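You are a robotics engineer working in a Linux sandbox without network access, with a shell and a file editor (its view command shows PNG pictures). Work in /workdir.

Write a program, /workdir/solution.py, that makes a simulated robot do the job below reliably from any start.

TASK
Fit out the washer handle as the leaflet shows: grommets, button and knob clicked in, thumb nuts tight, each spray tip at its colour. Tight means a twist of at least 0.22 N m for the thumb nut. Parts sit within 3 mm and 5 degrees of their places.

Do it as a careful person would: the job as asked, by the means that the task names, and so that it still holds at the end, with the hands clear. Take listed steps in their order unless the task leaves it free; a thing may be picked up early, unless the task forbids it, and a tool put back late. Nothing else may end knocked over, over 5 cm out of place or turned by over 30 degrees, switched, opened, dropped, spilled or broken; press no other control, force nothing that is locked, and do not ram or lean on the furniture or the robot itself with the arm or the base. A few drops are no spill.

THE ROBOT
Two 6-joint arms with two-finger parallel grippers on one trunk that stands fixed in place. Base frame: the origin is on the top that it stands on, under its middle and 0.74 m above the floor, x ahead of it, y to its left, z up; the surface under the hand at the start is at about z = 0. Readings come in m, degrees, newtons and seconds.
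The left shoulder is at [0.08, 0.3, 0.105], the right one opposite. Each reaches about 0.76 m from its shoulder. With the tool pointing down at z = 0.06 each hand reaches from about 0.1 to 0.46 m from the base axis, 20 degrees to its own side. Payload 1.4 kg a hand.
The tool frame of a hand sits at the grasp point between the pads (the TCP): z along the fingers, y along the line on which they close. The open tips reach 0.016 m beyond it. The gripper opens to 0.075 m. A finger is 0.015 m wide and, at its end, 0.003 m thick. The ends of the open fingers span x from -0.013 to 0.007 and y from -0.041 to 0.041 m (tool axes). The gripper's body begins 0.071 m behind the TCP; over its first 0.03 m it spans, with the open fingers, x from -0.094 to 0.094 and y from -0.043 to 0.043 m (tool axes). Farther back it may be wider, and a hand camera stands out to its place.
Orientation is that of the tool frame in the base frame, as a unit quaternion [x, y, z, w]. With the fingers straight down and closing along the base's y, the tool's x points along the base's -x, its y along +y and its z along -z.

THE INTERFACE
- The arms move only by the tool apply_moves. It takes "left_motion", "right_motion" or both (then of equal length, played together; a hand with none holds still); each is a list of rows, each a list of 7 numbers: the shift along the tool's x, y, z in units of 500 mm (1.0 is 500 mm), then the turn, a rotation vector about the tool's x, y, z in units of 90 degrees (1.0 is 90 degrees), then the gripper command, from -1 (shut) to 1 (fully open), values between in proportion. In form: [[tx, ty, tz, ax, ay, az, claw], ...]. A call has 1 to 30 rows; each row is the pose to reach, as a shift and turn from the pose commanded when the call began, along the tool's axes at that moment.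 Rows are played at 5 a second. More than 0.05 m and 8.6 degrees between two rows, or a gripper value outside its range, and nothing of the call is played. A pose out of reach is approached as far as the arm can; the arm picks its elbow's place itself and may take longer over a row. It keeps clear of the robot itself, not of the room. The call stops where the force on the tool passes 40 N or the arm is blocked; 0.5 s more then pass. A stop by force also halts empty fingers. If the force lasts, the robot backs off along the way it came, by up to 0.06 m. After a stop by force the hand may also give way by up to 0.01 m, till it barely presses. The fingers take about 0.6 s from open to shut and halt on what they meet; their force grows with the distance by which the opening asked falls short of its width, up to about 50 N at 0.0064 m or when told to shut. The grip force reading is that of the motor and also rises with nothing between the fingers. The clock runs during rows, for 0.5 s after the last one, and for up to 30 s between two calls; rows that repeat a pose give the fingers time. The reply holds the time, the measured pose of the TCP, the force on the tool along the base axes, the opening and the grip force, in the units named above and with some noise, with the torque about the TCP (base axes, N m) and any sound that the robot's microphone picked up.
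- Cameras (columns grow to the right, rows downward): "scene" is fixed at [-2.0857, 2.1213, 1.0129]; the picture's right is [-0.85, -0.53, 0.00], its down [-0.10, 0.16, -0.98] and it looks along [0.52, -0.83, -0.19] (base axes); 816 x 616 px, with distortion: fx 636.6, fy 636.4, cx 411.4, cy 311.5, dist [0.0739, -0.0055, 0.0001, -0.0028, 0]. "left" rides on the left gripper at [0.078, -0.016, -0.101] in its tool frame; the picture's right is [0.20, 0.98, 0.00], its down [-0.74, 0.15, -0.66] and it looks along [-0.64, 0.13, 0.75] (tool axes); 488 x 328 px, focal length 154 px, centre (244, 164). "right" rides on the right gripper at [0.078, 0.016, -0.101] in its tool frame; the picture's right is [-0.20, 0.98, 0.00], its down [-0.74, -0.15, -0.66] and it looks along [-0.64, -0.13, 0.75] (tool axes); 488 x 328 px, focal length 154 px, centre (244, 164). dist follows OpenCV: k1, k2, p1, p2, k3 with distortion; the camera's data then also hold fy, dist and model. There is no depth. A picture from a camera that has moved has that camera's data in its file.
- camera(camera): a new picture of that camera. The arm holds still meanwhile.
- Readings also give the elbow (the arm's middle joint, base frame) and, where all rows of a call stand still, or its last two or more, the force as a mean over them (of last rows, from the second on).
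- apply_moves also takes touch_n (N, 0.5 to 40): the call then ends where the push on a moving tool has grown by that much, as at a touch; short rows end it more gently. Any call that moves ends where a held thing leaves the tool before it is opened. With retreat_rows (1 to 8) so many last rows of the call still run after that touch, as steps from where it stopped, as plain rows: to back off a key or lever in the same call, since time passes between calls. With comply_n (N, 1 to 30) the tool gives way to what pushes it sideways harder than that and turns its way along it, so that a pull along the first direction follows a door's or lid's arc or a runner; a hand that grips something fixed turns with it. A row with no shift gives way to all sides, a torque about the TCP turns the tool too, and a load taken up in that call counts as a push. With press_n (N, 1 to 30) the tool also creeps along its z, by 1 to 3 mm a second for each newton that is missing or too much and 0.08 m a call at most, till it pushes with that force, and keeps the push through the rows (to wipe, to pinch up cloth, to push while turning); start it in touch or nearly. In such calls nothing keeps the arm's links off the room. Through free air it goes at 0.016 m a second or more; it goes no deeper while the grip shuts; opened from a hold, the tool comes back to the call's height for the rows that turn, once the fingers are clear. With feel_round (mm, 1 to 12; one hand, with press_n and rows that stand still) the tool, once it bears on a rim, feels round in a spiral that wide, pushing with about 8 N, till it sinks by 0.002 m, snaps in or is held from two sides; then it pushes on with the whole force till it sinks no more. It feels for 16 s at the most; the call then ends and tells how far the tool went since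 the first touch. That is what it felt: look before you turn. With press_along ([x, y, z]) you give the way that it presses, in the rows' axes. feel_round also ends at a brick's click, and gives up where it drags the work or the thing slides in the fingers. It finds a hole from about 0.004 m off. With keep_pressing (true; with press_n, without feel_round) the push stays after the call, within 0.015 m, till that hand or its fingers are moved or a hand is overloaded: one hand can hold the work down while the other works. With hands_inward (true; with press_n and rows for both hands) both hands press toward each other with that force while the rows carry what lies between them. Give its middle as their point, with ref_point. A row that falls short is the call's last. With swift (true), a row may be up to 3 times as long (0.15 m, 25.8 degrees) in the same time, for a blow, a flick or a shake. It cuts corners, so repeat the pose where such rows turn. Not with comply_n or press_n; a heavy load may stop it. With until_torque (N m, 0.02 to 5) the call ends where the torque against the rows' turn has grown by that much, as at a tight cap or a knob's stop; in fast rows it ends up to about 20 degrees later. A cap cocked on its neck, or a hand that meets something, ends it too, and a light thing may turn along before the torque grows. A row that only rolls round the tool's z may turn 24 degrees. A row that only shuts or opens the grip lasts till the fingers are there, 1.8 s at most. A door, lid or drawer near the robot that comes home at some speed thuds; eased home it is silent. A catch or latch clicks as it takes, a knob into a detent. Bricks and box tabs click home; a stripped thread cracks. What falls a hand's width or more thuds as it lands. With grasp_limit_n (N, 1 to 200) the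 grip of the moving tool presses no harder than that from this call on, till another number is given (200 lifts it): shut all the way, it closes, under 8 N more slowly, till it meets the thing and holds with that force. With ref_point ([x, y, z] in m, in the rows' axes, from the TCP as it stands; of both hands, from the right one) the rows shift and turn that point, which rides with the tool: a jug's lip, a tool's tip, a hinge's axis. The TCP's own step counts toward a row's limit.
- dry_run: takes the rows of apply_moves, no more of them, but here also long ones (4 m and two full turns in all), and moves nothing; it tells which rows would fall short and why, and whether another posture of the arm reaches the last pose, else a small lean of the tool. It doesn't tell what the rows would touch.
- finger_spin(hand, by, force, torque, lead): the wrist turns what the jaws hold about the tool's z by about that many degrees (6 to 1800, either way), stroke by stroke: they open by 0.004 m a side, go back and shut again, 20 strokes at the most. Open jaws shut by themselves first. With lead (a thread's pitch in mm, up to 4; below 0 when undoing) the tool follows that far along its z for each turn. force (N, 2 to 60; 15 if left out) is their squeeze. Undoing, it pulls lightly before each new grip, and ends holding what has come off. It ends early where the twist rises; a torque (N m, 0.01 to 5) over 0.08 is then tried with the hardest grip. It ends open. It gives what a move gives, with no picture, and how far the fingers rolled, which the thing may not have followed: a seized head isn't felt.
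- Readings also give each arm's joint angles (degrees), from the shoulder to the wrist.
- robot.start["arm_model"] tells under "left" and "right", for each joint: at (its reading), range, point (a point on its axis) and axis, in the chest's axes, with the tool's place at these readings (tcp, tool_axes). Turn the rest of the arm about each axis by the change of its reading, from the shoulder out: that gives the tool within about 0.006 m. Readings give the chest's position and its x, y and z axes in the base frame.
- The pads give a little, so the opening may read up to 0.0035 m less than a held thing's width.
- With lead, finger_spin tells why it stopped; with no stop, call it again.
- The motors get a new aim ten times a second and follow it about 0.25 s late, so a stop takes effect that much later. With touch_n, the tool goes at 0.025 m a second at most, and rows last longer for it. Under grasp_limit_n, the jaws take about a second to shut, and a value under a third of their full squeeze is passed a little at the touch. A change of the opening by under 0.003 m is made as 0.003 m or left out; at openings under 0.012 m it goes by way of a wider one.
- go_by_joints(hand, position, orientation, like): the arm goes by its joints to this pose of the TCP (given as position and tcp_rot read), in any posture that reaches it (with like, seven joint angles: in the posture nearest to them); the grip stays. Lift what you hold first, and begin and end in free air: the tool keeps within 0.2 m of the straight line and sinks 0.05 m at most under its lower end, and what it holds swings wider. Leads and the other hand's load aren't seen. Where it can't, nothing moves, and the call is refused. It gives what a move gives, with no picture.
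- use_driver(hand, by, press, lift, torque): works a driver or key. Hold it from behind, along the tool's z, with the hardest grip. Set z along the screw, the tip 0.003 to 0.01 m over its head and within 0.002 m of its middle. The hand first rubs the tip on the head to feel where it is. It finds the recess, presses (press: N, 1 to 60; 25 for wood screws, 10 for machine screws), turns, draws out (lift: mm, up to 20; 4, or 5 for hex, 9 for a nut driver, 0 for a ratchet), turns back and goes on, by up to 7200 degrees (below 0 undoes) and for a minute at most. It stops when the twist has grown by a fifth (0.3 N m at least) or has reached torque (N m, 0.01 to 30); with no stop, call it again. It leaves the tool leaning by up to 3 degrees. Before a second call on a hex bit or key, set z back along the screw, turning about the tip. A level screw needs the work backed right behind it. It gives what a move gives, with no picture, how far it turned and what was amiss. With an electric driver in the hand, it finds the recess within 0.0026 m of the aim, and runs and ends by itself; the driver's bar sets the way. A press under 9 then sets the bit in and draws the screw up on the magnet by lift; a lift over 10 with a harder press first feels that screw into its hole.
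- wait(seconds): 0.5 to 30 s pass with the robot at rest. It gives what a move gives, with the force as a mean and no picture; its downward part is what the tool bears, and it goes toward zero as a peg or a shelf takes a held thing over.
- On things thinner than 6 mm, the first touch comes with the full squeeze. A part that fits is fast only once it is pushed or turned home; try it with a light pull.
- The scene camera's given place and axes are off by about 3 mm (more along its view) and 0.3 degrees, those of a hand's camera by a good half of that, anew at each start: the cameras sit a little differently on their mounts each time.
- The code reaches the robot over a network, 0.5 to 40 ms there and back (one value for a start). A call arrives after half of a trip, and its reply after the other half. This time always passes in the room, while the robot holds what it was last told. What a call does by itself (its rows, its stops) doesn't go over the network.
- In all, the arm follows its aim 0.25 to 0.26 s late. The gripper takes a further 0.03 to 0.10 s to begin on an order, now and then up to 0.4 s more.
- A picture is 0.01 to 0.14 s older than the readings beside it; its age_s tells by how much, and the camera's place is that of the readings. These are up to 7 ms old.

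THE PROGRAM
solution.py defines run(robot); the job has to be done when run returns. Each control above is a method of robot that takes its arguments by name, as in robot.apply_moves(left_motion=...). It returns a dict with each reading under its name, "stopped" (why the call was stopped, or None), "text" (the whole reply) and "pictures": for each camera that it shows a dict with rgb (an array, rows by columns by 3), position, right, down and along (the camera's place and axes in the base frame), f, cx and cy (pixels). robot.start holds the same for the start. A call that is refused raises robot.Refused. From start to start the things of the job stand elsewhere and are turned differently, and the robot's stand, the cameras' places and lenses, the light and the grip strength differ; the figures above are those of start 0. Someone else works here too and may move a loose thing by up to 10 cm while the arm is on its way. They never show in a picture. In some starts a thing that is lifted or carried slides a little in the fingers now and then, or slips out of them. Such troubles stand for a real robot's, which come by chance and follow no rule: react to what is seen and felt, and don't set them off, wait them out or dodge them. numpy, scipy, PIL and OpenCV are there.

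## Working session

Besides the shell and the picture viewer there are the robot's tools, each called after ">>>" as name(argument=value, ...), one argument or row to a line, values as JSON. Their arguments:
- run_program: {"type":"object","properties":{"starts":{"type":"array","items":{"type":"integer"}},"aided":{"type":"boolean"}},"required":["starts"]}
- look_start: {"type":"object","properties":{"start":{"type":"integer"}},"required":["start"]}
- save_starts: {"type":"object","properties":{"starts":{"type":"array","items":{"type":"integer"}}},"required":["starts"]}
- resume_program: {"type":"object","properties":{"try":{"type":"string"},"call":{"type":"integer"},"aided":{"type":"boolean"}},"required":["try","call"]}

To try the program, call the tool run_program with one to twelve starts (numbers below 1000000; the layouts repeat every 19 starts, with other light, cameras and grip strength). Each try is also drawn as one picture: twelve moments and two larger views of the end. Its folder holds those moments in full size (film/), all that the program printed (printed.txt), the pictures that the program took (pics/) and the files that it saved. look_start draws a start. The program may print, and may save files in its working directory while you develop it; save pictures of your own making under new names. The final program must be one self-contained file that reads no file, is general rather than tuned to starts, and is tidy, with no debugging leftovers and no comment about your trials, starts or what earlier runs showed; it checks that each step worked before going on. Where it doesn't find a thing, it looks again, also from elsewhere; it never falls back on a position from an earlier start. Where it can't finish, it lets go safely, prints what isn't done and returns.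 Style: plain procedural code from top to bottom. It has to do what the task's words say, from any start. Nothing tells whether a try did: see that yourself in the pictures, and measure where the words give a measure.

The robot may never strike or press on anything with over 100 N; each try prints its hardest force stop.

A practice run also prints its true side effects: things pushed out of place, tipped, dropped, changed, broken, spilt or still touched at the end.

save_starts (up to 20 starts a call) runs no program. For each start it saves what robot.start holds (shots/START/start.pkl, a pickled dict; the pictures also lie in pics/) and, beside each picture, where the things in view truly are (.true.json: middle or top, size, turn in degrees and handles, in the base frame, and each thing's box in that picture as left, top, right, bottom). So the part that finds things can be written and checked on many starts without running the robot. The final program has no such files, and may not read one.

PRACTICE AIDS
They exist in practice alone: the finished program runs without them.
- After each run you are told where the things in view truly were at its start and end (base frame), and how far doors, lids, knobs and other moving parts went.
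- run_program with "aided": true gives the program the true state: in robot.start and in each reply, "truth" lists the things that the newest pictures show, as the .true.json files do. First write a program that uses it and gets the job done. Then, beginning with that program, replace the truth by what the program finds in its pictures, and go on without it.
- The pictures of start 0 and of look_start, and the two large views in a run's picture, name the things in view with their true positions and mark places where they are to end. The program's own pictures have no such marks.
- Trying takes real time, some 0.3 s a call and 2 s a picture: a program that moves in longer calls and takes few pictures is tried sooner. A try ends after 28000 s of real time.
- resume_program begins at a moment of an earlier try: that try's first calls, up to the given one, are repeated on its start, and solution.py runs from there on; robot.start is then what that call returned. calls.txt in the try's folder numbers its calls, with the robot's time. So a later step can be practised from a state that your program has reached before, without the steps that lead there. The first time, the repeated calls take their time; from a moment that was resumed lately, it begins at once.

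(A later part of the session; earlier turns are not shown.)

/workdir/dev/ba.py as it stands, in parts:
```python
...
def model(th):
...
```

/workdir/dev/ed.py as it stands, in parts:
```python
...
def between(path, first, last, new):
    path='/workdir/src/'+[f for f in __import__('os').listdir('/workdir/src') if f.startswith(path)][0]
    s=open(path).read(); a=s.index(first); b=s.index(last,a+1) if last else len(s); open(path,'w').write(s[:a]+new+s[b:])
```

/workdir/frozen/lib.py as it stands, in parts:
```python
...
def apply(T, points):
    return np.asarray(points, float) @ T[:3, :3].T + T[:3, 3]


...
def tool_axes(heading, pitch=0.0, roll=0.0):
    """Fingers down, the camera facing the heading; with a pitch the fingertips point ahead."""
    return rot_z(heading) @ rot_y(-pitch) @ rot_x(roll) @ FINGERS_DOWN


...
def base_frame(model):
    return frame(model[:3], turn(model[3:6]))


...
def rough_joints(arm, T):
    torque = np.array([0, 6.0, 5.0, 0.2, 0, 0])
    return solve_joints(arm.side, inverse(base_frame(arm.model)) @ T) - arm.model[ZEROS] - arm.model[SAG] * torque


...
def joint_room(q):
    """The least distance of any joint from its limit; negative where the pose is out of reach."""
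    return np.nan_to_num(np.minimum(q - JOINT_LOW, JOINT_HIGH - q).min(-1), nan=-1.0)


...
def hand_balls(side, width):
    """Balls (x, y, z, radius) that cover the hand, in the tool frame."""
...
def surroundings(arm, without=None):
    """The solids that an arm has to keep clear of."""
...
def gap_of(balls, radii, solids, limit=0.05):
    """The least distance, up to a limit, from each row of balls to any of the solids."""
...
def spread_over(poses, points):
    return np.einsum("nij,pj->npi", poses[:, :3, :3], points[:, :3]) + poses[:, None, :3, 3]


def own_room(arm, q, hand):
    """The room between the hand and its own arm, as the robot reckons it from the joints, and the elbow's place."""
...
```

```bash
cd /workdir; cat src/p3_start.py; cat dev/fm.py; cat dev/full.py
```

```text
# ---------------------------------------------------------------- the hand's shape and the room round it

# A finger from its tip up: height in the tool frame, its far edge and its thickness.
FINGER = np.array([(0.016, -0.006, 0.003), (0.011, -0.011, 0.0036), (0.004, -0.017, 0.0048), (-0.004, -0.022, 0.006),
                   (-0.013, -0.028, 0.0075), (-0.026, -0.042, 0.013), (-0.04, -0.06, 0.019), (-0.05, -0.098, 0.024),
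                   (-0.07, -0.098, 0.024)])
FINGER_NEAR, FINGER_END = 0.0075, 0.016
FINGER_OUTLINES = [(-1, [(0.0075, 0.0129, -0.0287), (0.0075, 0.0072, -0.0138), (0.0075, 0.0036, 0.0112)]),
                   (-1, [(0.0075, 0.0030, 0.0127), (0.0075, 0.0007, 0.0131)]),
                   (-1, [(0.0031, 0, 0.0154), (-0.0103, 0, 0.0115), (-0.0163, 0, 0.0046), (-0.0246, 0, -0.0121)]),
                   (1, [(-0.0178, 0, 0.0022), (-0.0064, 0, 0.0141), (0.0009, 0, 0.0165)]),
                   (1, [(0.0075, -0.0008, 0.0126), (0.0075, 0.0018, 0.0138)]),
                   (1, [(0.0075, 0.0033, 0.0109), (0.0075, 0.0059, -0.0112), (0.0075, 0.0101, -0.0232)])]
# The room that the robot itself keeps free round an arm's foot, from the middle of that foot.
ARM_FOOT = box(-0.04, 0.04, -0.106, 0.106, -0.1, 0.063)


def finger_edges(side, width):
    edges = []
    for sign, outline in FINGER_OUTLINES:
        points = ((np.array(outline) + [-0.0002, width / 2, -0.0005]) * [1, sign * side, 1])[::-side]
        edges += [segment(a, b, 0.003 if len(outline) > 2 else 0.0007) for a, b in zip(points, points[1:])]
    return with_contrast(np.vstack(edges), (-1, -1, -1))


def free_of_hand(arm, width):
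    """Which pixels of the hand's camera look past the hand."""
    camera = Record(pose=camera_mount(arm), f=job.focal, centre=(np.array(job.picture_size[::-1]) - 1) / 2)
    pieces = [list(itertools.product((-0.094, 0.008), (-0.05, 0.05), (-0.066, -0.1))),
              list(itertools.product((-0.075, -0.012), (-0.034, 0.034), (-0.1, -0.13))),
              list(itertools.product((-0.098, 0.008), (-0.025, 0.025), (-0.056, -0.07)))]
    for sign, k in itertools.product((-1, 1), range(len(FINGER) - 1)):
        pieces.append([(x, sign * (width / 2 + y), z) for z, far, thick in FINGER[k:k + 2]
                       for x in (far, FINGER_NEAR) for y in (0, thick)])
    hand = np.zeros(job.picture_size, np.uint8)
    for piece in pieces:
        cv2.fillConvexPoly(hand, cv2.convexHull(np.rint(project(camera, np.array(piece))[0]).astype(np.int32)), 1)
    hand[:1] = hand[-1:] = hand[:, :1] = hand[:, -1:] = 1
    return cv2.dilate(hand, np.ones((5, 5), np.uint8)) == 0


@functools.lru_cache(64)
def hand_balls(side, width):
    """Balls (x, y, z, radius) that cover the hand, in the tool frame."""
    balls = []
    for sign, (z, far, thick) in itertools.product((-1, 1), FINGER):
        for x in np.linspace(far, FINGER_NEAR, 2 + int((FINGER_NEAR - far) / (0.006 + thick))):
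            balls += [(x, sign * (width / 2 + y), z, 0) for y in (0, thick)]
    balls += [(x, y, -0.078, 0.016) for x in (-0.08, -0.044, -0.008) for y in (-0.03, 0, 0.03)]
    balls += [(x + 0.0042 * s, (0.0206 * s - y) * side, z, 0.003) for s in (-1, 1)
              for x, y, z in ((0.0943, 0.0193, -0.0865), (0.1097, 0.0224, -0.1045))]
    balls += [(-0.044, 0, z, 0.036) for z in (-0.11, -0.14, -0.17, -0.2)]
    return np.array(balls + [(0.088, -0.018 * side, -0.11, 0.018), (0.04, -0.01 * side, -0.115, 0.01)])


def surroundings(arm, without=None):
    """The solids that an arm has to keep clear of."""
    other = job.right if arm is job.left else job.left
    solids = [BENCH] + FIXTURE + POSTS + BACKDROP + job.unexplored
    solids += placed([drum(0.04, 0, 0.1, x=0.06, y=0.3 * arm.side), drum(0.08, 0, 0.45, x=0.06, y=0.3 * other.side),
                      box(0.015, 0.105, 0.3 * other.side - 0.11, 0.3 * other.side + 0.11, 0, 0.06),
                      drum(0.07, 0, 0.05), drum(0.04, 0, 0.9)], base_frame(arm.model))
    for part in job.parts:
        if part.pose is not None and part is not without and part is not arm.held:
            solids += placed(part.kind.solids, part.pose)
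    return solids


def gap_of(balls, radii, solids, limit=0.05):
    """The least distance, up to a limit, from each row of balls to any of the solids."""
    gaps = np.full(balls.shape[:-1], limit)
    low, high = balls - (radii + limit)[..., None], balls + (radii + limit)[..., None]
    least, most = low.reshape(-1, 3).min(0, initial=9), high.reshape(-1, 3).max(0, initial=-9)
    for solid in solids:
        middle, half = (solid.low + solid.high) / 2, (solid.high - solid.low) / 2
        if solid.pose is not None:
            middle, half = apply(solid.pose, middle), np.abs(solid.pose[:3, :3]) @ half
        a, b = middle - half, middle + half
        if (a > most).any() or (b < least).any():
            continue
        near = (low[..., 2] < b[2]) & (low[..., 1] < b[1]) & (high[..., 1] > a[1])
        near &= (low[..., 0] < b[0]) & (high[..., 0] > a[0])
        if near.any():
            gaps[near] = np.minimum(gaps[near], distance_to(solid, balls[near]) - np.broadcast_to(radii, near.shape)[near])
    return gaps.min(-1)


def spread_over(poses, points):
    return np.einsum("nij,pj->npi", poses[:, :3, :3], points[:, :3]) + poses[:, None, :3, 3]


def own_room(arm, q, hand):
    """The room between the hand and its own arm, as the robot reckons it from the joints, and the elbow's place."""
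    upper, fore, wrist = [Rotation.from_euler("ZY", np.c_[q[:, 0], q[:, 1:k].sum(1)]) for k in (2, 3, 4)]
    shoulder, upward = np.c_[0.02 * np.cos(q[:, 0]), 0.02 * np.sin(q[:, 0]), 0.105 + 0 * q[:, 0]], upper.apply(UP)
    elbow = shoulder + UPPER_ARM * upward
    poses = np.zeros((len(q), 4, 4))
    poses[:, :3, :3] = (wrist * Rotation.from_euler("XZ", q[:, 4:])).as_matrix()
    poses[:, :3, 3] = elbow + fore.apply(FOREARM) - WRIST_LINK * wrist.apply(UP)
    hand = np.minimum(hand[hand[:, 0] < 0.09], [0.08, 1, 1, 1])
    balls = spread_over(poses, HAND_LINK + hand[:, :3] @ FINGERS_DOWN)
    along = np.clip(np.sum((balls - shoulder[:, None]) * upward[:, None], -1), 0, UPPER_ARM)
    gaps = np.minimum(norm(balls - shoulder[:, None] - along[..., None] * upward[:, None]) - 0.049, distance_to(ARM_FOOT, balls))
    return (gaps - hand[:, 3]).min(1), elbow + [0.06, 0.3 * arm.side, 0]


def room(arm, poses, width, solids, load=None, limit=0.03, tips=0.0):
    """The room that the hand, its load and the arm's links have in each of the tool poses.

    The fingers' ends may come nearer to what lies under them, by the length given as tips.
    """
    hand = hand_balls(arm.side, width)
    count = len(hand)
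    if load is not None:
        hand = np.vstack([hand, np.c_[load, np.zeros(len(load))]])
    own, elbow = own_room(arm, np.nan_to_num(rough_joints(arm, poses)), hand)
    balls, elbow = spread_over(poses, hand), apply(base_frame(arm.model), elbow)
    forearm = elbow[:, None] + np.linspace(0, 0.9, 7)[:, None] * (balls[:, count - 3] - elbow)[:, None]
    balls[:, :count, 2] += tips * np.clip((hand[:count, 2] + 0.03) / 0.03, 0, 1)
    gaps = gap_of(np.hstack([balls, forearm]), np.r_[hand[:, 3], [0.035] * 7], solids, limit)
    return np.minimum(gaps, 2 * own)


def load_of(arm):
    return None if arm.held is None else apply(arm.grip, arm.held.kind.skin)


# ---------------------------------------------------------------- going from place to place


def raised(q, rise, draw=0.0):
    """Joint angles with the wrist higher and drawn in, the tool leaning only where it has to."""
    x, _, z = rot_y(q[1]) @ [0, 0, UPPER_ARM] + rot_y(q[1] + q[2]) @ FOREARM + [-draw, 0, rise]
    a, b = UPPER_ARM, norm(FOREARM)
    x = min(x, np.sqrt(max(max(a + b - 0.012, np.hypot(x + draw, z - rise)) ** 2 - z * z, 0.01)))
    d = min(np.hypot(x, z), a + b - 1e-4)
    q1 = np.arctan2(x, z) - np.arccos((a * a + d * d - b * b) / (2 * a * d))
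    q2 = np.pi - np.arccos((a * a + b * b - d * d) / (2 * a * b)) - np.arctan2(FOREARM[0], FOREARM[2])
    return np.clip([q[0], q1, q2, q[1] + q[2] + q[3] - q1 - q2, q[4], q[5]], JOINT_LOW, JOINT_HIGH)


def poses_of(arm, path):
    return np.array([arm.fix @ true_chain(arm, q, 0.0)[2] for q in path])


def joint_line(arm, a, b):
    step = step_between(*poses_of(arm, [a, b]))
    count = int(max(norm(step[:3]) / 0.04, np.abs(b - a).max() / (7 * DEG), norm(step[3:]) / (7 * DEG))) + 1
    return [a + (b - a) * (k + 1) / count for k in range(count)]


def lifting(arm, q, rise):
    """Joint angles that lift the hand: straight up, or slanting outward where the arm itself is in the way."""
    heights = [h for h in (0.008, 0.018, 0.032, 0.055, 0.085, 0.12) if h < rise - 0.005] + [rise]
    paths = [[raised(q, h, -slant * h) for h in heights] for slant in (0, 0.4, 0.8, 1.4)]
    return max(paths, key=lambda path: min(own_room(arm, np.array(path), hand_balls(arm.side, 0.04))[0].min(), 0.005))


def above(arm, tool, rise):
    """The pose over a tool pose, or the one back along the fingers where the arm itself is in the way."""
    poses = np.array([shifted(tool, rise * UP), shifted(tool, rise * tool[:3, 2] / min(tool[2, 2], -0.7))])
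    gaps = own_room(arm, np.nan_to_num(rough_joints(arm, poses)), hand_balls(arm.side, 0.04))[0]
    return poses[np.argmax(np.minimum(gaps, 0.005))]


def travel(arm, goal, width=None, margin=0.02):
    """Go to a pose over whatever stands in the way: straight up, across and straight down."""
    end = joints_for(arm, goal)
    if joint_room(end) < -2 * DEG:
        return False
    if arm.calls > 50:
        anchor(arm)
    end, solids, best = np.clip(end, JOINT_LOW, JOINT_HIGH), surroundings(arm), (-1.0, None)
    heights = [tool_pose(arm)[2, 3], goal[2, 3]]
    widest = arm.width if width is None else max(width, arm.width)
    for draw, height in itertools.product((0, 0.08), (0.0, 0.07, 0.09, 0.11, 0.13, 0.15, 0.18, 0.22)):
        up = [arm.q] + lifting(arm, arm.q, max(height - heights[0], 0))
        down = lifting(arm, end, max(height - heights[1], 0))[::-1] + [end]
        middle = raised((up[-1] + down[0]) / 2, 0, draw)
        across = [up[-1]] + joint_line(arm, up[-1], middle) + joint_line(arm, middle, down[0])
        gap = room(arm, poses_of(arm, across), widest, solids, load_of(arm)).min()
        if gap > best[0] + 0.002:
            best = gap, up[1:], across[1:] + down[1:]
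        if gap >= margin:
            break
    if best[0] < min(0.004, room(arm, poses_of(arm, [arm.q, end]), widest, solids).min() - 0.002):
        return False
    aims, count = with_friction(arm, best[1] + best[2]), len(best[1])
    if width is not None and count > 1:
        return play(arm, aims[:count]) and play(arm, aims[count:] + aims[-1:], width)
    return play(arm, aims + aims[-1:], width)


def park(arm):
    """Draw an arm back over its own side, where it is in nobody's way."""
    if not arm.parked:
        arm.parked = travel(arm, base_frame(arm.model) @ frame([0.24, 0.5 * arm.side, 0.17],
                                                               tool_axes(25 * DEG * arm.side, 12 * DEG)))


def use(arm):
    """Make way for an arm. Gives whether the other one is out of its way."""
    other = job.right if arm is job.left else job.left
    park(other)
    arm.parked = False
    return other.parked


# ---------------------------------------------------------------- choosing where to look from


def view_poses(arm, targets, count, ranges):
    """Random reachable tool poses from which the camera has one of the targets in sight."""
    random, base = job.random, base_frame(arm.model)
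    aims = targets[random.integers(len(targets), size=count)]
    bearing = aims - apply(base, [0.06, 0.3 * arm.side, 0])
    bearing = np.arctan2(bearing[:, 1], bearing[:, 0])
    angles = np.c_[bearing, random.uniform([-25, -20, -110], [25, 40, 110], (count, 3)) * DEG]
    axes = (Rotation.from_euler("ZY", angles[:, [0, 2]] * [1, -1]) * Rotation.from_euler("XZ", angles[:, [1, 3]] * [0.6, 1]))
    poses = np.tile(np.eye(4), (count, 1, 1))
    poses[:, :3, :3] = axes.as_matrix() @ FINGERS_DOWN
    rays = unit(np.c_[random.uniform([-0.9, -0.8], [0.9, -0.1], (count, 2)), np.ones(count)])
    sights = apply(arm.mount, rays * random.uniform(*ranges, (count, 1)))
    poses[:, :3, 3] = aims - np.einsum("nij,nj->ni", poses[:, :3, :3], sights)
    return poses[joint_room(rough_joints(arm, poses)) > 4 * DEG]


def sharpness(cameras, free, targets):
    """Pixels per millimetre with which each camera sees each target; zero where it doesn't."""
    local = np.einsum("nji,ntj->nti", cameras[:, :3, :3], targets - cameras[:, None, :3, 3])
    depth = np.maximum(local[..., 2], 1e-3)
    pixels = local[..., :2] / depth[..., None] * job.focal + np.array(job.picture_size[::-1]) / 2
    roomy = Record(free=cv2.erode(free.astype(np.uint8), np.ones((25, 25), np.uint8)) > 0)
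    return in_sight(roomy, pixels, depth) * job.focal / 1000 / np.sqrt(depth * norm(local))


def best_view(arms, targets, merit, ranges=(0.15, 0.3), count=1200):
    """The arm and the tool pose whose view of the targets has the most merit."""
    best = (0.0, None, None)
    for arm in arms:
        poses = view_poses(arm, targets, count, ranges)
        cameras = poses @ arm.mount
        quality = sharpness(cameras, free_of_hand(arm, arm.width), targets)
        solids, order = surroundings(arm), np.argsort(-merit(arm, poses, quality))
        for k in range(0, len(order), 40):
            batch = order[k:k + 40]
            clear = batch[room(arm, poses[batch], OPEN_WIDTH, solids, load_of(arm)) > 0.022][:8]
            for n in clear:
                quality[n, hidden(targets, cameras[n, :3, 3], FIXTURE)] = 0
            if len(clear):
                values = merit(arm, poses[clear], quality[clear]) * (1.0 if not arm.parked else 0.85)
                if values.max() > best[0]:
                    best = values.max(), arm, poses[clear[values.argmax()]]
                break
    return best


def look_from(arm, pose):
    return look(arm) if pose is not None and use(arm) and travel(arm, pose) else None


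# ---------------------------------------------------------------- getting ready


def go_unsighted(arm, position, axes):
    """Move high over the bench by the readings alone."""
    q = solve_joints(arm.side, frame(position, axes))
    if joint_room(q) > 0:
        play(arm, [raised(arm.q, max(0.15 - chain(arm.side, arm.q)[2][2, 3], 0)), q, q], 0.0)


def find_bearings(arm):
    """Find the panel with this arm's camera and calibrate the arm on it. Gives the views."""
    labels = np.array([[LABEL_X, y, PANEL_Z] for _, y in TIP_HOLES] + [[-0.09, y, PANEL_Z] for y in (-0.15, 0, 0.15)])
    other = job.right if arm is job.left else job.left
    for attempt in range(6):
        if other.sightings:
            arm.mean[:5] = arm.model[:5] = other.model[:5]
            _, _, pose = best_view([arm], labels, lambda a, poses, seen: np.minimum(seen, 0.7).sum(1), (0.22, 0.35))
            if pose is None or not use(arm) or not travel(arm, pose, 0.0):
                continue
        else:
            x, y, heading = [(0.28, 0.15, -15), (0.24, 0.25, -10), (0.24, 0.05, -25)][attempt % 3]
            go_unsighted(arm, [x - 0.04 * (attempt // 3), y * arm.side, 0.15], tool_axes(heading * DEG * arm.side, 3 * DEG))
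        views = [find_panel(arm)]
        if views[0]:
            break
    else:
        return []
    set_grip(arm, OPEN_WIDTH)

    def novelty(arm, poses, seen):
        apart = norm(rough_joints(arm, poses)[:, None] - np.array([sighting[0] for sighting in arm.sightings])).min(1)
        return np.minimum(seen, 0.9).sum(1) * np.minimum(apart / (0.5 + 0.25 * len(arm.sightings)), 1)

    for _ in range(4):
        _, _, pose = best_view([arm], labels, novelty)
        view = look_from(arm, pose)
        if view:
            sight_fingers(view)
            views.append(view)
    recalibrate(arm, views)
    return views


def begin(robot):
    """Clear the view and calibrate both arms. Gives their views, or none if the handle was not found."""
    picture = robot.start["pictures"]["left"]
    job.robot, job.random, job.focal = robot, np.random.default_rng(0), picture["f"]
    job.picture_size, job.parts = picture["rgb"].shape[:2], make_parts()
    job.unexplored, job.board, job.shaken = [box(-0.3, 0.3, -0.6, 0.6, 0, 0.095)], np.eye(4), False
    job.left, job.right = job.arms = make_arm("left", 1), make_arm("right", -1)
    take_readings(robot.start)
    for arm in job.arms:
        arm.aim = arm.q
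        go_unsighted(arm, [0.24, 0.5 * arm.side, 0.17], tool_axes(25 * DEG * arm.side, 12 * DEG))
    job.right.parked = True
    left = find_bearings(job.left)
    right = find_bearings(job.right) if left else []
    return left + right if right else []


def survey(spots, need=1.3):
    """Look until every spot has been seen well enough. Gives the views."""
    lack, views = np.full(len(spots), need), []
    for _ in range(14):
        wanted = lack > 0.25
        if not wanted.any():
            break
        gain, arm, pose = best_view(job.arms, spots[wanted], lambda arm, poses, seen: np.minimum(
            np.minimum(seen, 0.8) * (seen > 0.42), lack[wanted]).sum(1), (0.2, 0.32))
        if gain < 0.012 * len(spots):
            break
        view = look_from(arm, pose)
        if view:
            if arm.width > 0.07 and len(arm.finger_sightings) < 8:
                sight_fingers(view)
            seen = sharpness(view.pose[None], view.free, spots)[0] * ~hidden(spots, view.pose[:3, 3], FIXTURE)
            lack -= np.minimum(seen, 0.8) * (seen > 0.42)
            views.append(view)
    return views


def spots_in(xs, ys):
    """A grid of places just over the bench, the board and the panel."""
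    spots = np.array([(x, y, 0.0) for x in np.arange(*xs, 0.03) for y in np.arange(*ys, 0.03)])
    spots[:, 2] = floor_under(spots) + 0.01
    return spots[gap_of(spots[:, None], np.zeros(1), BACKDROP) > 0]


def floor_under(points):
    """The height of the bench or the fixture under each point."""
    height = np.zeros(points.shape[:-1])
    for solid in FIXTURE:
        over = np.all((points[..., :2] > solid.low[:2]) & (points[..., :2] < solid.high[:2]), -1)
        height = np.where(over, np.maximum(height, solid.high[2]), height)
    return height
exec(open('tl.py').read())
job.parts=[]
for a in job.arms: a.model[:]=0; a.model[:2]=[-0.315,0.01]; a.model[SAG]=MODEL_MEAN[SAG]
B=base_frame(job.right.model)
def case(kind,axes,label):
  print(label)
  for y in (-0.38,-0.34,-0.3,-0.26,-0.22):
    out=[]
    for x in (0.125,0.135,0.145,0.153,0.161):
        pose=standing_at(kind,apply(B,[x,y,0]),axes); part=Record(kind=kind,pose=pose)
        if gap_of(apply(pose,kind.skin)[None],np.zeros(len(kind.skin)),[BOARD])[0]<0: out.append('   x   '); continue
        best=(np.inf,0,'')
        for arm in job.arms:
            tools,costs=reach_table(arm,part,pick_poses(kind,pose)); costs=costs+kind.grip_costs; k=np.unravel_index(costs.argmin(),costs.shape)
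            if costs[k]<best[0]: best=(costs[k],own_room(arm,rough_joints(arm,tools[k][None]),hand_balls(arm.side,0.04))[0][0]*1e3,arm.name[0])
        out.append('%3.1f %2.0f%s'%best if best[2] else '   -   ')
    print('  ',y,' | '.join(out))
for name in sys.argv[1:]:
    k=[k for k in KINDS.values() if name in k.name][0]
    case(k,np.eye(3),k.name+' upright')
    if k in SLIM:
        for yaw in (0,90,180): case(k,rot_z(yaw*DEG)@aligning(k.rests[np.argmin([abs(r[2]) for r in k.rests])],UP),k.name+' lying %d'%yaw)
_run=run
def out_of_time(): return job.reply['clock']>CAP
def experiment(robot):
    try: _run(robot)
    finally: note(end=True)
    T=[]
    for L in robot.truths[::-1][:14]:
        for t in L:
            if t['name'] in PART_NAMES and not any(o['name']==t['name'] and norm(np.array(o['centre'])-t['centre'])<0.008 for o in T): T.append(dict(t,at=to_work(t['centre'])))
    bad=[]
    for p in job.parts if T else []:
        want=apply(p.seat,p.kind.middle); c=[t for t in T if t['name'] in p.kind.name]
        t=min(c,key=lambda t:norm(t['at']-want)) if c else None
        if t is None or norm(t['at']-want)>0.03: bad.append(p.kind.name+' unseen')
        elif norm((t['at']-want)[:2])>0.003 or abs((t['at']-want)[2])>0.002 or t['tilt']>3: bad.append('%s %s t%d'%(p.kind.name,((t['at']-want)*1e3).round(),t['tilt']))
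    N=open('notes.txt').read()
    print('VERDICT',bad,{k:N.count(k) for k in ('pick ','enter ','NOT ENT','NO WAY','NO PLAN','STOP','OFF','SLIP','UNFIT','stock','examine','thud','pop') if N.count(k)})
```

```bash
cd /workdir/dev; cat ed.py; cat tl.py; cat tp.py; ls ../runs | tail -14; time python fm.py grommet nut button knob red
```

```text
def sub(path, old, new, count=1):
    path='/workdir/src/'+[f for f in __import__('os').listdir('/workdir/src') if f.startswith(path)][0]
    s=open(path).read(); assert s.count(old)>=1, (path, old[:70]); assert count==0 or s.count(old)==1, ('ambiguous',path,old[:70]); open(path,'w').write(s.replace(old,new))
def between(path, first, last, new):
    path='/workdir/src/'+[f for f in __import__('os').listdir('/workdir/src') if f.startswith(path)][0]
    s=open(path).read(); a=s.index(first); b=s.index(last,a+1) if last else len(s); open(path,'w').write(s[:a]+new+s[b:])
from harness import *; library(globals())
import sys
def load(run):
    log=pickle.load(open(f'/workdir/runs/{run}/log.pkl','rb')); return log, light_views(run)
def things(r):
    t=r.get('truth') or []
    return t['things'] if isinstance(t,dict) else t
KINDS={k.name:k for k in TIPS+[CLEANER,GROMMET,NUT,BUTTON,KNOB,HOOK,HOLDER]}
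def work_of(log):
    """base->work transform from the last true places of seated things"""
    P=[];H=None
    for n,k,r in log[::-1]:
        for t in things(r):
            if t['name']=='washer handle' and H is None: H=t
        if H: break
    R=rot_z(-(H['yaw']+90)*DEG); T=frame([0.024,0,0],R)@frame(-np.array([*H['centre'][:2],0]))
    seats=[apply(p.seat,p.kind.middle) for p in make_parts() if p.kind.turns!=1]; A=[];B=[]; got=set()
    for n,k,r in log[::-1][:400]:
        for t in things(r):
            p=apply(T,t['centre']); j=np.argmin(norm(seats-p))
            if norm(seats[j]-p)<0.0035 and (j,tuple(t['centre'])) not in got: got.add((j,tuple(t['centre']))); A.append(p); B.append(seats[j])
    A,B=np.array(A),np.array(B); a=A-A.mean(0); b=B-B.mean(0); ang=np.arctan2(np.sum(a[:,0]*b[:,1]-a[:,1]*b[:,0]),np.sum(a[:,:2]*b[:,:2]))
    return frame(B.mean(0)*[1,1,0],rot_z(ang))@frame(-A.mean(0)*[1,1,0])@T
def true_near(log,call,W,name,at,limit=0.03):
    c=[t for t in things(log[call][2]) if t['name'] in name]
    t=min(c,key=lambda t:norm(apply(W,t['centre'])-at),default=None)
    return (apply(W,t['centre']),t['tilt']) if t and norm(apply(W,t['centre'])-at)<limit else (None,None)
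def note(*a,**k): pass
job.left,job.right=job.arms=make_arm('left',1),make_arm('right',-1); job.unexplored=[]; job.picture_size=(328,488)
def revive(v):
    loaded(v); arm=job.arms[v.name=='right']; job.focal=v.f; arm.white=v.white; arm.model[MOUNT]=step_between(arm.mount,v.mount)
    v.arm=arm; v.free=free_of_hand(arm,v.width); v.maps=None
    v.known=[Record(kind=KINDS[n],pose=T) for n,T in v.parts if T is not None]; v.covers=solids_of(v.known)
    return v
def patch(v,c,radius,img=None,n=170):
    p,d=project(v,c); r=max(int((radius*1.25+0.012)*v.f/d),12); x,y=np.rint(p).astype(int); s=n/(2*r)
    M=np.array([[-s,0,n/2+s*x],[0,-s,n/2+s*y]],float); im=cv2.warpAffine(v.image if img is None else img,M,(n,n),flags=cv2.INTER_CUBIC)
    if img is None: im=(255*(np.clip(im[...,::-1],0,255)/255)**0.65)
    else: im=np.dstack([im]*3)
    return im.astype('u1').copy(),lambda P:(P@M[:,:2].T+M[:,2]-0.5).round().astype(int)
def merit_tile(v,k,T,covers):
    im,pix=patch(v,apply(T,k.middle),k.radius); f=trace(v,k,T,covers,0.001)
    if f:
        for p,m in zip(pix(f.pixels),f.merit): dots(im,[p],(0,255,0) if m>0.4 else (0,200,255) if m>0.1 else (0,0,255))
    return im
job.board=np.eye(4)
from harness import *; library(globals())
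def note(*a,**k): pass
def world(run):
    V=load_views(run); h=V[-1].handle[0] if V[-1].handle else V[0].handle[0]
    job.left,job.right=job.arms=make_arm('left',1),make_arm('right',-1); job.unexplored=[]; job.board=np.eye(4)
    for a in job.arms:
        a.model[:2]=-np.array(h['centre'][:2])+[0.024,0]; a.width=0.075
    for v in V: v.arm=job.arms[v.name=='right']; v.maps=None
    V=[v for v in V if v.tag!='close']; balance_colours(V); job.parts=make_parts()
    find_parts(V,BESIDE_HANDLE)
if __name__=='__main__':
  for run in [r for r in RUNS if len(sys.argv)<2 or r.split('start')[1] in sys.argv[1:]]:
    t0=time.time(); world(run); out=[]; t1=time.time(); T=pickle.load(open(f'/workdir/runs/{run}/truth.pkl','rb'))
    for p in job.parts:
        if p.pose is None: out.append('MISSING '+p.kind.name); continue
        t=min([t for t in T if t['name'] in p.kind.name] or [dict(at=np.zeros(3),tilt=0)],key=lambda t:norm(t['at']-middle_of(p))); e=(middle_of(p)-t['at'])*1000; tl=tilt_of(p.pose)/DEG
        if norm(e)>5.5 or abs(tl-t['tilt'])>6: out.append(f"ERR {p.kind.name} e{e.round()} tilt {tl:.0f}/{t['tilt']}")
    for p in job.parts:
        if not loose_like(p): continue
        m=choose_move(p); tl=tilt_of(p.pose)/DEG
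        if m is None: out.append(f'{p.kind.name[:5]}{middle_of(p)[:2].round(2)} t{tl:.0f} NONE')
        elif m.stopovers or m.cost>5 or tl>8: out.append(f"{p.kind.name[:5]} t{tl:.0f} {m.arm.name[0]} {m.cost:.1f}"+(f" ->{m.stopovers[0].state[0]} t{tilt_of(m.stopovers[0].rest)/DEG:.0f}" if m.stopovers else ''))
        if p.kind is NUT:
            c,a,h,l=plan_strokes(p)
            if c>4: out.append(f'str {a.name[0]} {c:.1f} {l/DEG:.0f}')
        p.pose=p.seat; p.fitted=True
    print(run,job.left.model[:2].round(2),round(t1-t0),round(time.time()-t1),'s',out,flush=True)
022_start38
023_start17
024_start16
024_start17
025_start39
025_start41
025_start43
025_start47
025_start49
025_start50
025_start53
025_start54
025_start55
025_start56
grommet upright
   -0.38 0.6  4r | 0.5  4r | 0.4 13r | 0.6 12r | 2.8  6r
   -0.34    -    | 0.9  3r | 0.6  3r |    -    |    -   
   -0.3    -    | 1.4  2r | 0.9  2r |    -    |    -   
   -0.26 0.8  4r | 0.6  4r | 0.5 10r | 0.6 10r | 2.8  4r
   -0.22 0.3  9r | 0.3  6r | 0.4 21r | 0.4 26r | 0.7 24r
thumb nut upright
   -0.38 1.7  3r | 1.1  6r | 1.4  3r |    -    |    x   
   -0.34    -    | 3.8  1r | 1.0  3r |    -    |    x   
   -0.3    -    | 2.8  5r | 2.9  1r |    -    |    x   
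   -0.26    -    |    -    |    -    |    -    |    x   
   -0.22 0.5 14r | 0.4 13r | 0.4 21r | 0.4 26r |    x   
stop button upright
   -0.38 0.6  3r | 0.4  5r | 0.4 12r | 0.5 13r | 1.4 11r
   -0.34    -    | 0.7  5r | 0.6  4r | 2.8 10r | 2.9  1r
   -0.3    -    | 1.2  3r | 0.9  9r | 3.0  9r | 2.8  5r
   -0.26 0.7  5r | 0.6  4r | 0.4 10r | 0.5 10r | 1.3  5r
   -0.22 0.3  9r | 0.3  7r | 0.3  6r | 0.3 27r | 0.6 24r
soap knob upright
   -0.38 0.8  5r | 0.6  5r | 0.6 12r | 1.2 11r |    -   
   -0.34    -    | 1.6  3r | 1.2  3r |    -    |    -   
   -0.3    -    | 2.2  2r | 1.1  3r |    -    |    -   
   -0.26 1.1  4r | 0.8  5r | 0.6  4r | 1.1 11r |    -   
   -0.22 0.5  8r | 0.5  5r | 0.5  4r | 0.7 20r | 1.4 23r
red spray tip upright
   -0.38 0.5  3r | 0.4  4r | 0.3 13r | 0.4 20r | 0.3  6r
   -0.34 1.8  1r | 0.7  6r | 0.4  5r | 0.4 11r | 0.6  0r
   -0.3 2.7  2r | 1.0  3r | 0.7 10r | 0.5  8r | 0.4  5r
   -0.26 1.0  2r | 0.7  9r | 0.5 12r | 0.4 10r | 0.4 15r
   -0.22 0.4 11r | 0.3  9r | 0.3  8r | 0.3  7r | 0.3  8r
red spray tip lying 0
   -0.38 2.7 11r | 2.7 17r | 2.7 19r | 2.7 18r |    x   
   -0.34    -    |    -    |    -    |    -    |    x   
   -0.3    -    |    -    |    -    |    -    |    x   
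   -0.26 3.0  3r | 2.7  8r | 2.6  7r | 2.3  2r |    x   
   -0.22 0.6  6r | 0.5  5r | 0.5 13r | 0.5 20r |    x   
red spray tip lying 90
   -0.38 2.6  5r | 1.2  3r | 0.5  8r | 2.3 14r | 3.3  3r
   -0.34 2.9  3r | 2.3 -2r | 0.7  3r | 2.4  1r | 4.3  4r
   -0.3    -    | 3.9 -2r | 3.0  1r | 3.3  7r |    -   
   -0.26 3.2  2r | 3.1  4r | 2.8  3r | 1.6  6r |    -   
   -0.22 2.7  5r | 2.7 15r | 2.0  7r | 1.6  5r |    -   
red spray tip lying 180
   -0.38 2.7 21r | 2.6 20r | 2.6 20r | 3.5 10r |    x   
   -0.34    -    |    -    |    -    |    -    |    x   
   -0.3    -    |    -    |    -    |    -    |    x   
   -0.26 2.6  6r | 1.8  2r | 2.1  8r | 3.0  5r |    x   
   -0.22 0.5 13r | 0.5 21r | 0.6 21r | 1.1 19r |    x   
real	0m5.919s
user	0m5.755s
sys	0m0.303s
```

```bash
cd /workdir; grep -n "grommet" runs/025_start53/notes.txt | cut -c1-330 | sed -n 1,40p
```

```text
2:#113 v35 pick grommet right 3.0 lean24 0.86 [0.1 0.4 -0.1] e [-0.3 -0.3 -0.0] w21.7 grip 0.62 [-0.0 -0.0 -0.1] hand 0.60 [0.3 0.4 0.6] 0 hand 0.59 hand 0.61 enter [1.7 -0.5 -0.2] t0.5 hand 0.69 hand 0.73 enter [-0.8 -0.0 -3.6] t0.0 2:-0.2
4:#124 v37 == grommet True 220
5:#169 v45 pick grommet right 1.8 lean16 0.88 [0.7 0.2 -0.1] e [-0.2 -0.3 -0.4] w22.0 grip 0.57 [0.5 1.4 -0.0] hand 0.47 hand 0.56 hand 0.68 [0.5 -0.4 0.8] 0 enter [1.3 -1.2 -1.7] t0.7 hand 0.57 [0.4 -0.3 1.1] 0 OFF 2.9 hand 0.56 [0.6 -0.5 1.1] 1 hand 0.65 [0.5 -0.5 0.9] 1 enter [-1.0 -0.5 -4.8] t0.9 2:-0.8
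7:#179 v47 == grommet True 272
8:#214 v54 pick grommet right 1.3 lean8 0.85 [0.2 0.1 -0.1] e [-0.7 -0.3 0.9] w23.5 grip 0.74 [0.3 0.2 -0.0] hand 0.72 hand 0.72 hand 0.75 enter [0.8 -0.8 -1.9] t1.0 hand 0.67 hand 0.75 enter [-1.2 -0.7 -3.9] t1.0 2:-1.7
10:#229 v56 == grommet True 321
11:#239 v59 pick grommet right 1.8 lean8 0.81 [-0.4 -0.1 -0.1] e [0.3 0.5 0.5] w23.8 grip 0.74 [0.3 1.0 0.0] hand 0.13 GONE
12:#243 v61 examine grommet 0.74 [148.5 -305.5 19.8] t0
13:#268 v66 pick grommet right 2.0 lean8 0.78 [-0.4 -0.5 -0.1] e [0.2 -0.2 0.9] w23.8 grip 0.72 [0.0 0.5 -0.1] hand 0.76 hand 0.82 hand 0.86 enter [-0.7 -0.2 -5.0] t1.2 2:-1.1
15:#278 v68 == grommet True 380
16:#284 v69 wide pick grommet right 18.2 lean8 0.76 [-1.9 0.3 -0.0] STOP right hand out of reach, approached as far as the arm can: row 5 (row 5: the arm would meet the robot's body; short by 0.006 m and 0.0 degrees) e [-1.1 0.3 6.4]
17:#290 v71 wide examine grommet 0.74 [-153.0 -298.6 5.8] t1
18:#297 v72 wide pick grommet right 18.3 lean1 0.71 [3.8 0.6 0.0] STOP right hand out of reach, approached as far as the arm can: row 1 (row 1: the arm would meet the robot's body; short by 0.013 m and 1.0 degrees) e [2.3 -0.1 37.3]
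19:#303 v74 wide examine grommet 0.78 [-154.9 -297.7 7.0] t0
20:#318 v75 pick grommet right 18.7 lean8 0.68 [-0.6 -0.6 0.0] e [-1.8 0.9 13.2]
21:#323 v77 examine grommet 0.77 [-154.5 -298.2 7.2] t0
22:#338 v78 pick grommet right 19.5 lean16 0.65 [-1.1 1.0 0.0] e [-3.8 2.0 4.1]
23:#344 v80 examine grommet 0.84 [-155.3 -298.0 7.3] t0
24:#359 v81 wide pick grommet right 19.6 lean16 0.63 [5.2 -1.1 -0.1] e [0.0 0.1 10.0]
25:#366 v83 examine grommet 0.75 [-154.6 -298.1 7.0] t0
26:#379 v84 pick grommet right 20.8 lean8 0.69 [-0.9 -0.4 0.0] e [-1.0 -0.4 9.7]
27:#385 v86 examine grommet 0.77 [-154.6 -298.2 7.3] t0
28:#391 v87 pick grommet right 19.7 lean16 0.66 [-0.3 -0.1 0.0] STOP right hand out of reach, approached as far as the arm can: row 1 (row 1: the arm would meet the robot's body; short by 0.017 m and 2.0 degrees) e [0.2 -11.7 38.4]
29:#397 v89 examine grommet 0.73 [-154.7 -297.8 7.5] t0
30:#411 v90 pick grommet right 21.5 lean16 0.66 [-1.1 0.9 0.0] e [-2.5 0.0 5.0]
31:#417 v92 examine grommet 0.77 [-155.4 -297.9 7.3] t0
32:#425 v93 pick grommet right 21.6 lean16 0.63 [-0.2 0.1 0.1] STOP right hand out of reach, approached as far as the arm can: row 1 (row 1: the arm would meet the robot's body; short by 0.014 m and 1.0 degrees) e [2.4 9.9 36.8]
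33:#431 v95 wide examine grommet 0.77 [-153.1 -298.1 5.9] t1
34:#439 v96 wide pick grommet right 20.1 lean7 0.77 [-1.9 -0.3 0.0] STOP right hand out of reach, approached as far as the arm can: row 4 (row 4: the arm would meet the robot's body; short by 0.006 m and 0.0 degrees) e [-1.2 0.3 10.3]
35:#445 v98 examine grommet 0.79 [-155.0 -298.2 7.1] t0
36:#445 v98 == grommet False 724
74:#1022 v186 pick grommet right 22.2 lean8 0.77 [-0.6 0.1 -0.1] STOP right hand out of reach, approached as far as the arm can: row 1 (row 1: the arm would meet the robot's body; short by 0.016 m and 2.0 degrees) e [-0.5 -0.4 41.9]
75:#1028 v188 examine grommet 0.76 [-153.0 -300.6 7.2] t0
76:#1042 v189 pick grommet right 22.8 lean8 0.67 [-0.3 -0.3 0.0] e [-0.7 0.5 12.2]
77:#1048 v191 examine grommet 0.80 [-153.6 -300.5 9.5] t0
78:#1054 v192 pick grommet right 16.8 lean0 0.67 [-0.2 0.7 -0.0] STOP right hand out of reach, approached as far as the arm can: row 1 (row 1: the arm would meet the robot's body; short by 0.015 m and 1.0 degrees) e [-2.9 -0.0 37.9]
79:#1060 v194 UNFIT 50 0.37 examine grommet 0.78 [-153.0 -300.5 7.4] t0
80:#1075 v195 pick grommet right 22.8 lean8 0.68 [-0.2 -0.2 0.0] e [2.0 0.4 11.1]
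81:#1080 v197 examine grommet 0.71 [-153.4 -301.2 9.6] t0
82:#1093 v198 pick grommet right 20.6 lean0 0.71 [-0.7 1.3 -0.1] e [4.1 -1.4 5.2]
```

```bash
cd /workdir/dev; cat > fm2.py <<'E'
exec(open('tl.py').read())
job.parts=[]
for a in job.arms: a.model[:]=0; a.model[:2]=[-0.315,0.01]; a.model[SAG]=MODEL_MEAN[SAG]
B=base_frame(job.right.model); arm=job.right
solids=surroundings(arm)
# for a round upright thing of width w at (x,y): lowest fingertip height needed, per own room demanded
def scanp(x,y,w,need):
    best=None
    H,P=np.meshgrid(np.arange(-120,121,5)*DEG,np.arange(-48,25,4)*DEG); H=H.ravel();P=P.ravel()
    ax=np.array([tool_axes(h,p) for h,p in zip(H,P)])
    for z in np.arange(0.004,0.0165,0.001):
        T=np.tile(np.eye(4),(len(ax),1,1)); T[:,:3,:3]=ax; T[:,:3,3]=apply(B,[x,y,z])-ax@[0.001,0,FINGER_END]
        q=rough_joints(arm,T); ok=joint_room(q)>3*DEG
        hand=hand_balls(-1,w+SPARE_WIDTH)
        own=own_room(arm,np.nan_to_num(q),hand)[0]
        g=gap_of(spread_over(T,hand),hand[:,3],[BOARD,BENCH,RACK])
        ok&=(own>need)&(g>0.0003)
        if ok.any():
            k=np.flatnonzero(ok)[np.argmax(own[ok])]; return '%2.0f h%4.0f p%3.0f o%2.0f'%(z*1e3,H[k]/DEG,P[k]/DEG,own[k]*1e3)
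    return '        -       '
for need in (0.002,0.005):
  print(need)
  for y in (-0.38,-0.36,-0.34,-0.32,-0.3,-0.28,-0.26):
    print(y,' | '.join(scanp(x,y,0.027,need) for x in (0.125,0.135,0.145,0.153,0.161)))
E
python fm2.py
```

```text
0.002
-0.38  4 h  20 p-16 o 9 |  4 h  25 p-16 o15 |  4 h  25 p-12 o19 |  4 h  25 p -8 o22 |  4 h  10 p 20 o 9
-0.36  5 h -65 p-32 o 3 |  4 h -65 p-28 o 9 |  4 h -70 p-24 o15 |  4 h  25 p  0 o 8 | 11 h  20 p 12 o 4
-0.34 14 h -70 p-32 o 2 |  4 h -65 p-28 o 7 |  4 h -70 p-24 o15 |  9 h-100 p-32 o 3 | 13 h -70 p  0 o10
-0.32 12 h -70 p-28 o 2 |  4 h -65 p-28 o 8 |  4 h -75 p-24 o12 |  8 h -50 p  0 o 6 | 13 h -50 p -4 o14
-0.3 12 h -60 p-28 o 4 |  4 h -55 p-20 o 6 |  4 h -45 p -8 o 4 |  8 h -35 p  0 o 3 | 12 h -35 p  4 o 7
-0.28  7 h -35 p-20 o 2 |  4 h -35 p-16 o 6 |  4 h -30 p-12 o 8 |  4 h -25 p  0 o 6 | 11 h   0 p-28 o 6
-0.26  4 h -15 p-28 o 5 |  4 h -20 p-16 o11 |  4 h -25 p-16 o19 |  4 h -20 p -8 o17 |  5 h -10 p 12 o 4
0.005
-0.38  4 h  20 p-16 o 9 |  4 h  25 p-16 o15 |  4 h  25 p-12 o19 |  4 h  25 p -8 o22 |  4 h  10 p 20 o 9
-0.36  6 h -60 p-36 o 6 |  4 h -65 p-28 o 9 |  4 h -70 p-24 o15 |  4 h  25 p  0 o 8 | 12 h  25 p  4 o10
-0.34         -        |  4 h -65 p-28 o 7 |  4 h -70 p-24 o15 | 10 h  45 p-12 o 6 | 13 h -70 p  0 o10
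-0.32         -        |  4 h -65 p-28 o 8 |  4 h -75 p-24 o12 |  8 h -50 p  0 o 6 | 13 h -50 p -4 o14
-0.3         -        |  4 h -55 p-20 o 6 |  5 h -45 p-12 o 9 |  9 h -40 p -4 o 8 | 12 h -35 p  4 o 7
-0.28         -        |  4 h -35 p-16 o 6 |  4 h -30 p-12 o 8 |  4 h -25 p  0 o 6 | 11 h   0 p-28 o 6
-0.26  4 h -15 p-28 o 5 |  4 h -20 p-16 o11 |  4 h -25 p-16 o19 |  4 h -20 p -8 o17 |  6 h -15 p  8 o 8
```

```bash
cd /workdir/dev; cat > _e.py <<'E'
from ed import *
between('p6','HOLDS = {','         CLEANER.name','''HOLDS = {GROMMET.name: [((0, 0, 11.5), Y, 27, 3.5, 0), ((0, 0, 13), Y, 27, 1.6, 1.5)],
         NUT.name: [((0, 0, 11.5), Y, 29.6, 5.5, 0), ((0, 0, 14.5), Y, 29.6, 2, 1.2)],
         BUTTON.name: [((0, 0, 14), Y, 27, 3.5, 0), ((0, 0, 15.5), Y, 27, 2.5, 1.2)],
         KNOB.name: [((0, 0, 9), Y, 30, 6, 0), ((0, 0, 14.5), Y, 30, 2, 1.2)],
''')
E
python _e.py; python fm.py grommet nut button knob; time python tp.py 15 16 17; cat aid.py; cat harness.py | head -120
```

```text
grommet upright
   -0.38 0.6  4r | 0.5  4r | 0.4 13r | 0.6 12r | 2.6 15r
   -0.34    -    | 0.9  3r | 0.6  3r | 3.1 10r | 3.6  1r
   -0.3    -    | 1.4  2r | 0.9  2r | 3.6  9r | 3.2  5r
   -0.26 0.8  4r | 0.6  4r | 0.5 10r | 0.6 10r | 2.6  7r
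   -0.22 0.3  9r | 0.3  6r | 0.4 21r | 0.4 26r | 0.7 24r
thumb nut upright
   -0.38 1.7  3r | 1.1  6r | 1.4  3r | 2.4  5r |    x   
   -0.34    -    | 3.4  2r | 1.0  3r | 2.2 10r |    x   
   -0.3    -    | 2.8  5r | 2.9  1r | 4.1  8r |    x   
   -0.26    -    |    -    |    -    | 4.4  1r |    x   
   -0.22 0.5 14r | 0.4 13r | 0.4 21r | 0.4 26r |    x   
stop button upright
   -0.38 0.6  3r | 0.4  5r | 0.4 12r | 0.5 13r | 1.4 11r
   -0.34    -    | 0.7  5r | 0.6  4r | 2.1 10r | 2.6  7r
   -0.3    -    | 1.2  3r | 0.9  9r | 2.4  9r | 2.1  5r
   -0.26 0.7  5r | 0.6  4r | 0.4 10r | 0.5 10r | 1.3  5r
   -0.22 0.3  9r | 0.3  7r | 0.3  6r | 0.3 27r | 0.6 24r
soap knob upright
   -0.38 0.8  5r | 0.6  5r | 0.6 12r | 1.2 11r | 2.1 15r
   -0.34    -    | 1.6  3r | 1.2  3r | 2.2 10r | 3.3  2r
   -0.3    -    | 2.2  2r | 1.1  3r | 2.8  9r | 2.3  5r
   -0.26 1.1  4r | 0.8  5r | 0.6  4r | 1.1 11r | 2.0  7r
   -0.22 0.5  8r | 0.5  5r | 0.5  4r | 0.7 20r | 1.4 23r
013_start16 [-0.32 -0.09] 14 13 s ['red s t0 r 7.0', 'green t180 r 22.0 ->0 t89']
013_start17 [-0.32 -0.09] 18 19 s ['red s t89 r 8.7']
_snapshot=snapshot
LIGHT=[]
def snapshot(arm):
    v=_snapshot(arm); v.light=dict(k=len(LIGHT),name=arm.name,call=len(job.robot.log)-1,f=v.f,centre=v.centre,width=v.width,q=v.q); LIGHT.append(v.light); return v
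_look=look
def look(arm,learn=True):
    v=_look(arm,learn); v.light.update(pose=v.pose,fitted=v.fitted,white=arm.white,tool=tool_pose(arm),mount=camera_mount(arm),parts=[(p.kind.name,p.pose) for p in job.parts]); return v
def truth_raw(name):
    for t in job.robot.truths[::-1]:
        o=[x for x in t if x['name']==name]
        if o: return o
    return []
def to_work(p,h=None):
    h=h or truth_raw('washer handle')[0]
    return rot_z(-(h['yaw']+90)*DEG)@(np.array(p)-[h['centre'][0],h['centre'][1],0])+[0.024,0,0]
PART_NAMES=('spray tip','hose hook','gun holder','tip cleaner','grommet','thumb nut','stop button','soap knob')
LINE=[]
def note(*a,view=None,end=False,**k):
    if not hasattr(job,'robot'): return
    if view is not None and k.get('fit'): view.light.setdefault('fits',[]).append((k['tag'],*k['fit']))
    LINE.extend(('['+' '.join('%.1f'%x for x in v)+']') if isinstance(v,np.ndarray) else str(v) for v in a)
    if end and LINE: open('notes.txt','a').write('#%d v%d '%(len(job.robot.log),len(LIGHT))+' '.join(LINE)+'\n'); LINE.clear()
import pickle, time, os, sys, traceback, numpy as np, cv2
np.set_printoptions(precision=4,suppress=True,linewidth=200)
class Recorder:
    """Logs calls and replies; keeps truth aside."""
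    def __init__(s,robot):
        s.r=robot; s.Refused=robot.Refused; s.start=robot.start; s.log=[('start',{},s.pack(robot.start))]; s.truths=[]; s.note(robot.start); s.cpu=time.process_time()
    def note(s,r):
        t=r.get('truth')
        if t: s.truths.append(t['things'] if isinstance(t,dict) else t)
    def pack(s,r):
        r=dict(r)
        if r.get('pictures'): r['pictures']={k:dict(p,rgb=None) for k,p in r['pictures'].items()}
        r['text']='\n'.join(l for l in r.get('text','').split('\n') if not l.startswith(('left','right','chest','truth','clock')))[:600]
        return r
    def __getattr__(s,name):
        def f(**k):
            try: r=getattr(s.r,name)(**k)
            except s.Refused as e:
                s.log.append((name,k,{'refused':str(e)})); raise
            s.log.append((name,k,s.pack(r))); s.note(r); return r
        return f
    def dump(s): pickle.dump(s.log,open('log.pkl','wb'))
def unpack(r):
    r=dict(r)
    if r.get('pictures'): r['pictures']={k:dict(p,rgb=cv2.imdecode(p['rgb'],1)) for k,p in r['pictures'].items()}
    return r
class Replay:
    class Refused(Exception): pass
    class End(BaseException): pass
    def __init__(s,run,stop=None):
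        s.log=pickle.load(open(f'/workdir/runs/{run}/log.pkl','rb')); s.start=unpack(s.log[0][2]); s.i=0; s.stop=stop or len(s.log); s.truths=[]
        Recorder.note(s,s.start)
    def __getattr__(s,name):
        def f(**k):
            s.i+=1
            if s.i>=s.stop: raise s.End()
            n,k0,r=s.log[s.i]
            if n!=name: print('DIVERGED',s.i,n,name); raise s.End()
            if 'refused' in r: raise s.Refused(r['refused'])
            Recorder.note(s,r); return unpack(r)
        return f
def library(g):
    import glob
    for f in sorted(glob.glob('/workdir/src/p*.py')): exec(compile(open(f).read(),f,'exec'),g)
def slim(view):
    d={k:v for k,v in vars(view).items() if k not in('arm','image') and not k.startswith('_')}
    d['name']=view.arm.name; d['png']=cv2.imencode('.png',view.image.astype('u1'))[1]; d['free']=cv2.imencode('.png',view.free.astype('u1'))[1]; d.pop('maps',None)
    return d
def fat(d):
    from types import SimpleNamespace as R
    v=R(**d); v.image=cv2.imdecode(v.png,1).astype('f4'); v.free=cv2.imdecode(v.free,0)>0; v.arm=R(name=v.name,side=1 if v.name=='left' else -1); return v
def load_views(run): return [fat(d) for d in pickle.load(open(f'/workdir/runs/{run}/views.pkl','rb'))]
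def up(im): return np.ascontiguousarray(im[::-1,::-1,::-1]).astype('u1')
sys.path.insert(0,'/workdir')
from mont import mont
def overlay(v,P,k=2,col=(255,0,255),im=None):
    if im is None: im=cv2.resize(np.ascontiguousarray(v.image[...,::-1]).astype('u1'),None,fx=k,fy=k,interpolation=cv2.INTER_CUBIC)
    Q=(P[:,:3]-v.pose[:3,3])@v.pose[:3,:3]; Q=Q[Q[:,2]>0.01]; p=((Q[:,:2]/Q[:,2:]*v.f+v.centre+0.5)*k-0.5).round().astype(int)
    p=p[(p[:,0]>=0)&(p[:,0]<im.shape[1]-1)&(p[:,1]>=0)&(p[:,1]<im.shape[0]-1)]
    im[p[:,1],p[:,0]]=col
    if k>=2: im[p[:,1]+1,p[:,0]]=col; im[p[:,1],p[:,0]+1]=col
    return im
def flip(im): return im[::-1,::-1].copy()
def crop(v,c,half,n=200,gamma=0.7):
    z=c-v.pose[:3,3]; z=z/np.linalg.norm(z); x=np.cross(z,[0,0,1.]); x/=np.linalg.norm(x); y=np.cross(z,x); a=np.linspace(-half,half,n)
    Q=(c+a[None,:,None]*x+a[:,None,None]*y-v.pose[:3,3])@v.pose[:3,:3]; p=(Q[...,:2]/np.maximum(Q[...,2:],1e-3)*v.f+v.centre).astype('f4')
    im=np.clip(cv2.remap(v.image,p[...,0],p[...,1],cv2.INTER_CUBIC),0,255)
    im=(255*(im[...,::-1]/255)**gamma).astype('u1').copy()
    def pix(P):
        d=P[:,:3]-v.pose[:3,3]; d=d*(np.linalg.norm(c-v.pose[:3,3])/(d@z))[:,None]
        return ((np.c_[d@x,d@y]+half)/(2*half)*(n-1)).round().astype(int)
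    return im,pix
def dots(im,p,col=(255,0,255)):
    for x,y in p:
        if 0<=x<im.shape[1]-1 and 0<=y<im.shape[0]-1: im[y:y+2,x:x+2]=col
    return im
RUNS=['012_start0']+['013_start%d'%s for s in (1,4,6,7,8,10,13,14,16,17)]

import glob
def pics(run):
    F=glob.glob(f'/workdir/runs/{run}/pics/*t.png')
    return sorted(F,key=lambda f:(int(os.path.basename(f).split('_')[0]),f))[2:]
def light_views(run):
    from types import SimpleNamespace as R
    V=[R(**d) for d in pickle.load(open(f'/workdir/runs/{run}/light_views.pkl','rb'))]
    for v,f in zip(V,pics(run)): v.file=f; v.maps=None
    return V
def loaded(v):
    v.image=cv2.imread(v.file)[...,::-1].astype('f4'); return v
class Rerun:
    """Replays a recorded try with its pictures, whatever the program asks."""
    class Refused(Exception): pass
    class End(BaseException): pass
    def __init__(s,run,stop=None):
        s.log=pickle.load(open(f'/workdir/runs/{run}/log.pkl','rb')); s.files=pics(run); s.i=0; s.k=0; s.stop=stop or len(s.log); s.truths=[]
        s.start=dict(s.log[0][2]); s.start['pictures']={k:dict(p,rgb=np.zeros((328,488,3),'u1')) for k,p in s.start['pictures'].items()}; Recorder.note(s,s.start)
    def __getattr__(s,name):
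        def f(**k):
            s.i+=1
            if s.i>=s.stop: raise s.End()
            n,k0,r=s.log[s.i]
            if n!=name: print('DIVERGED',s.i,n,name); raise s.End()
            if 'refused' in r: raise s.Refused(r['refused'])
            Recorder.note(s,r)
            if n=='camera':
                r=dict(r,pictures={c:dict(p,rgb=cv2.imread(s.files[s.k])[...,::-1].copy()) for c,p in r['pictures'].items()}); s.k+=1
            return r
        return f
real	1m4.412s
user	1m2.723s
sys	0m1.816s
```

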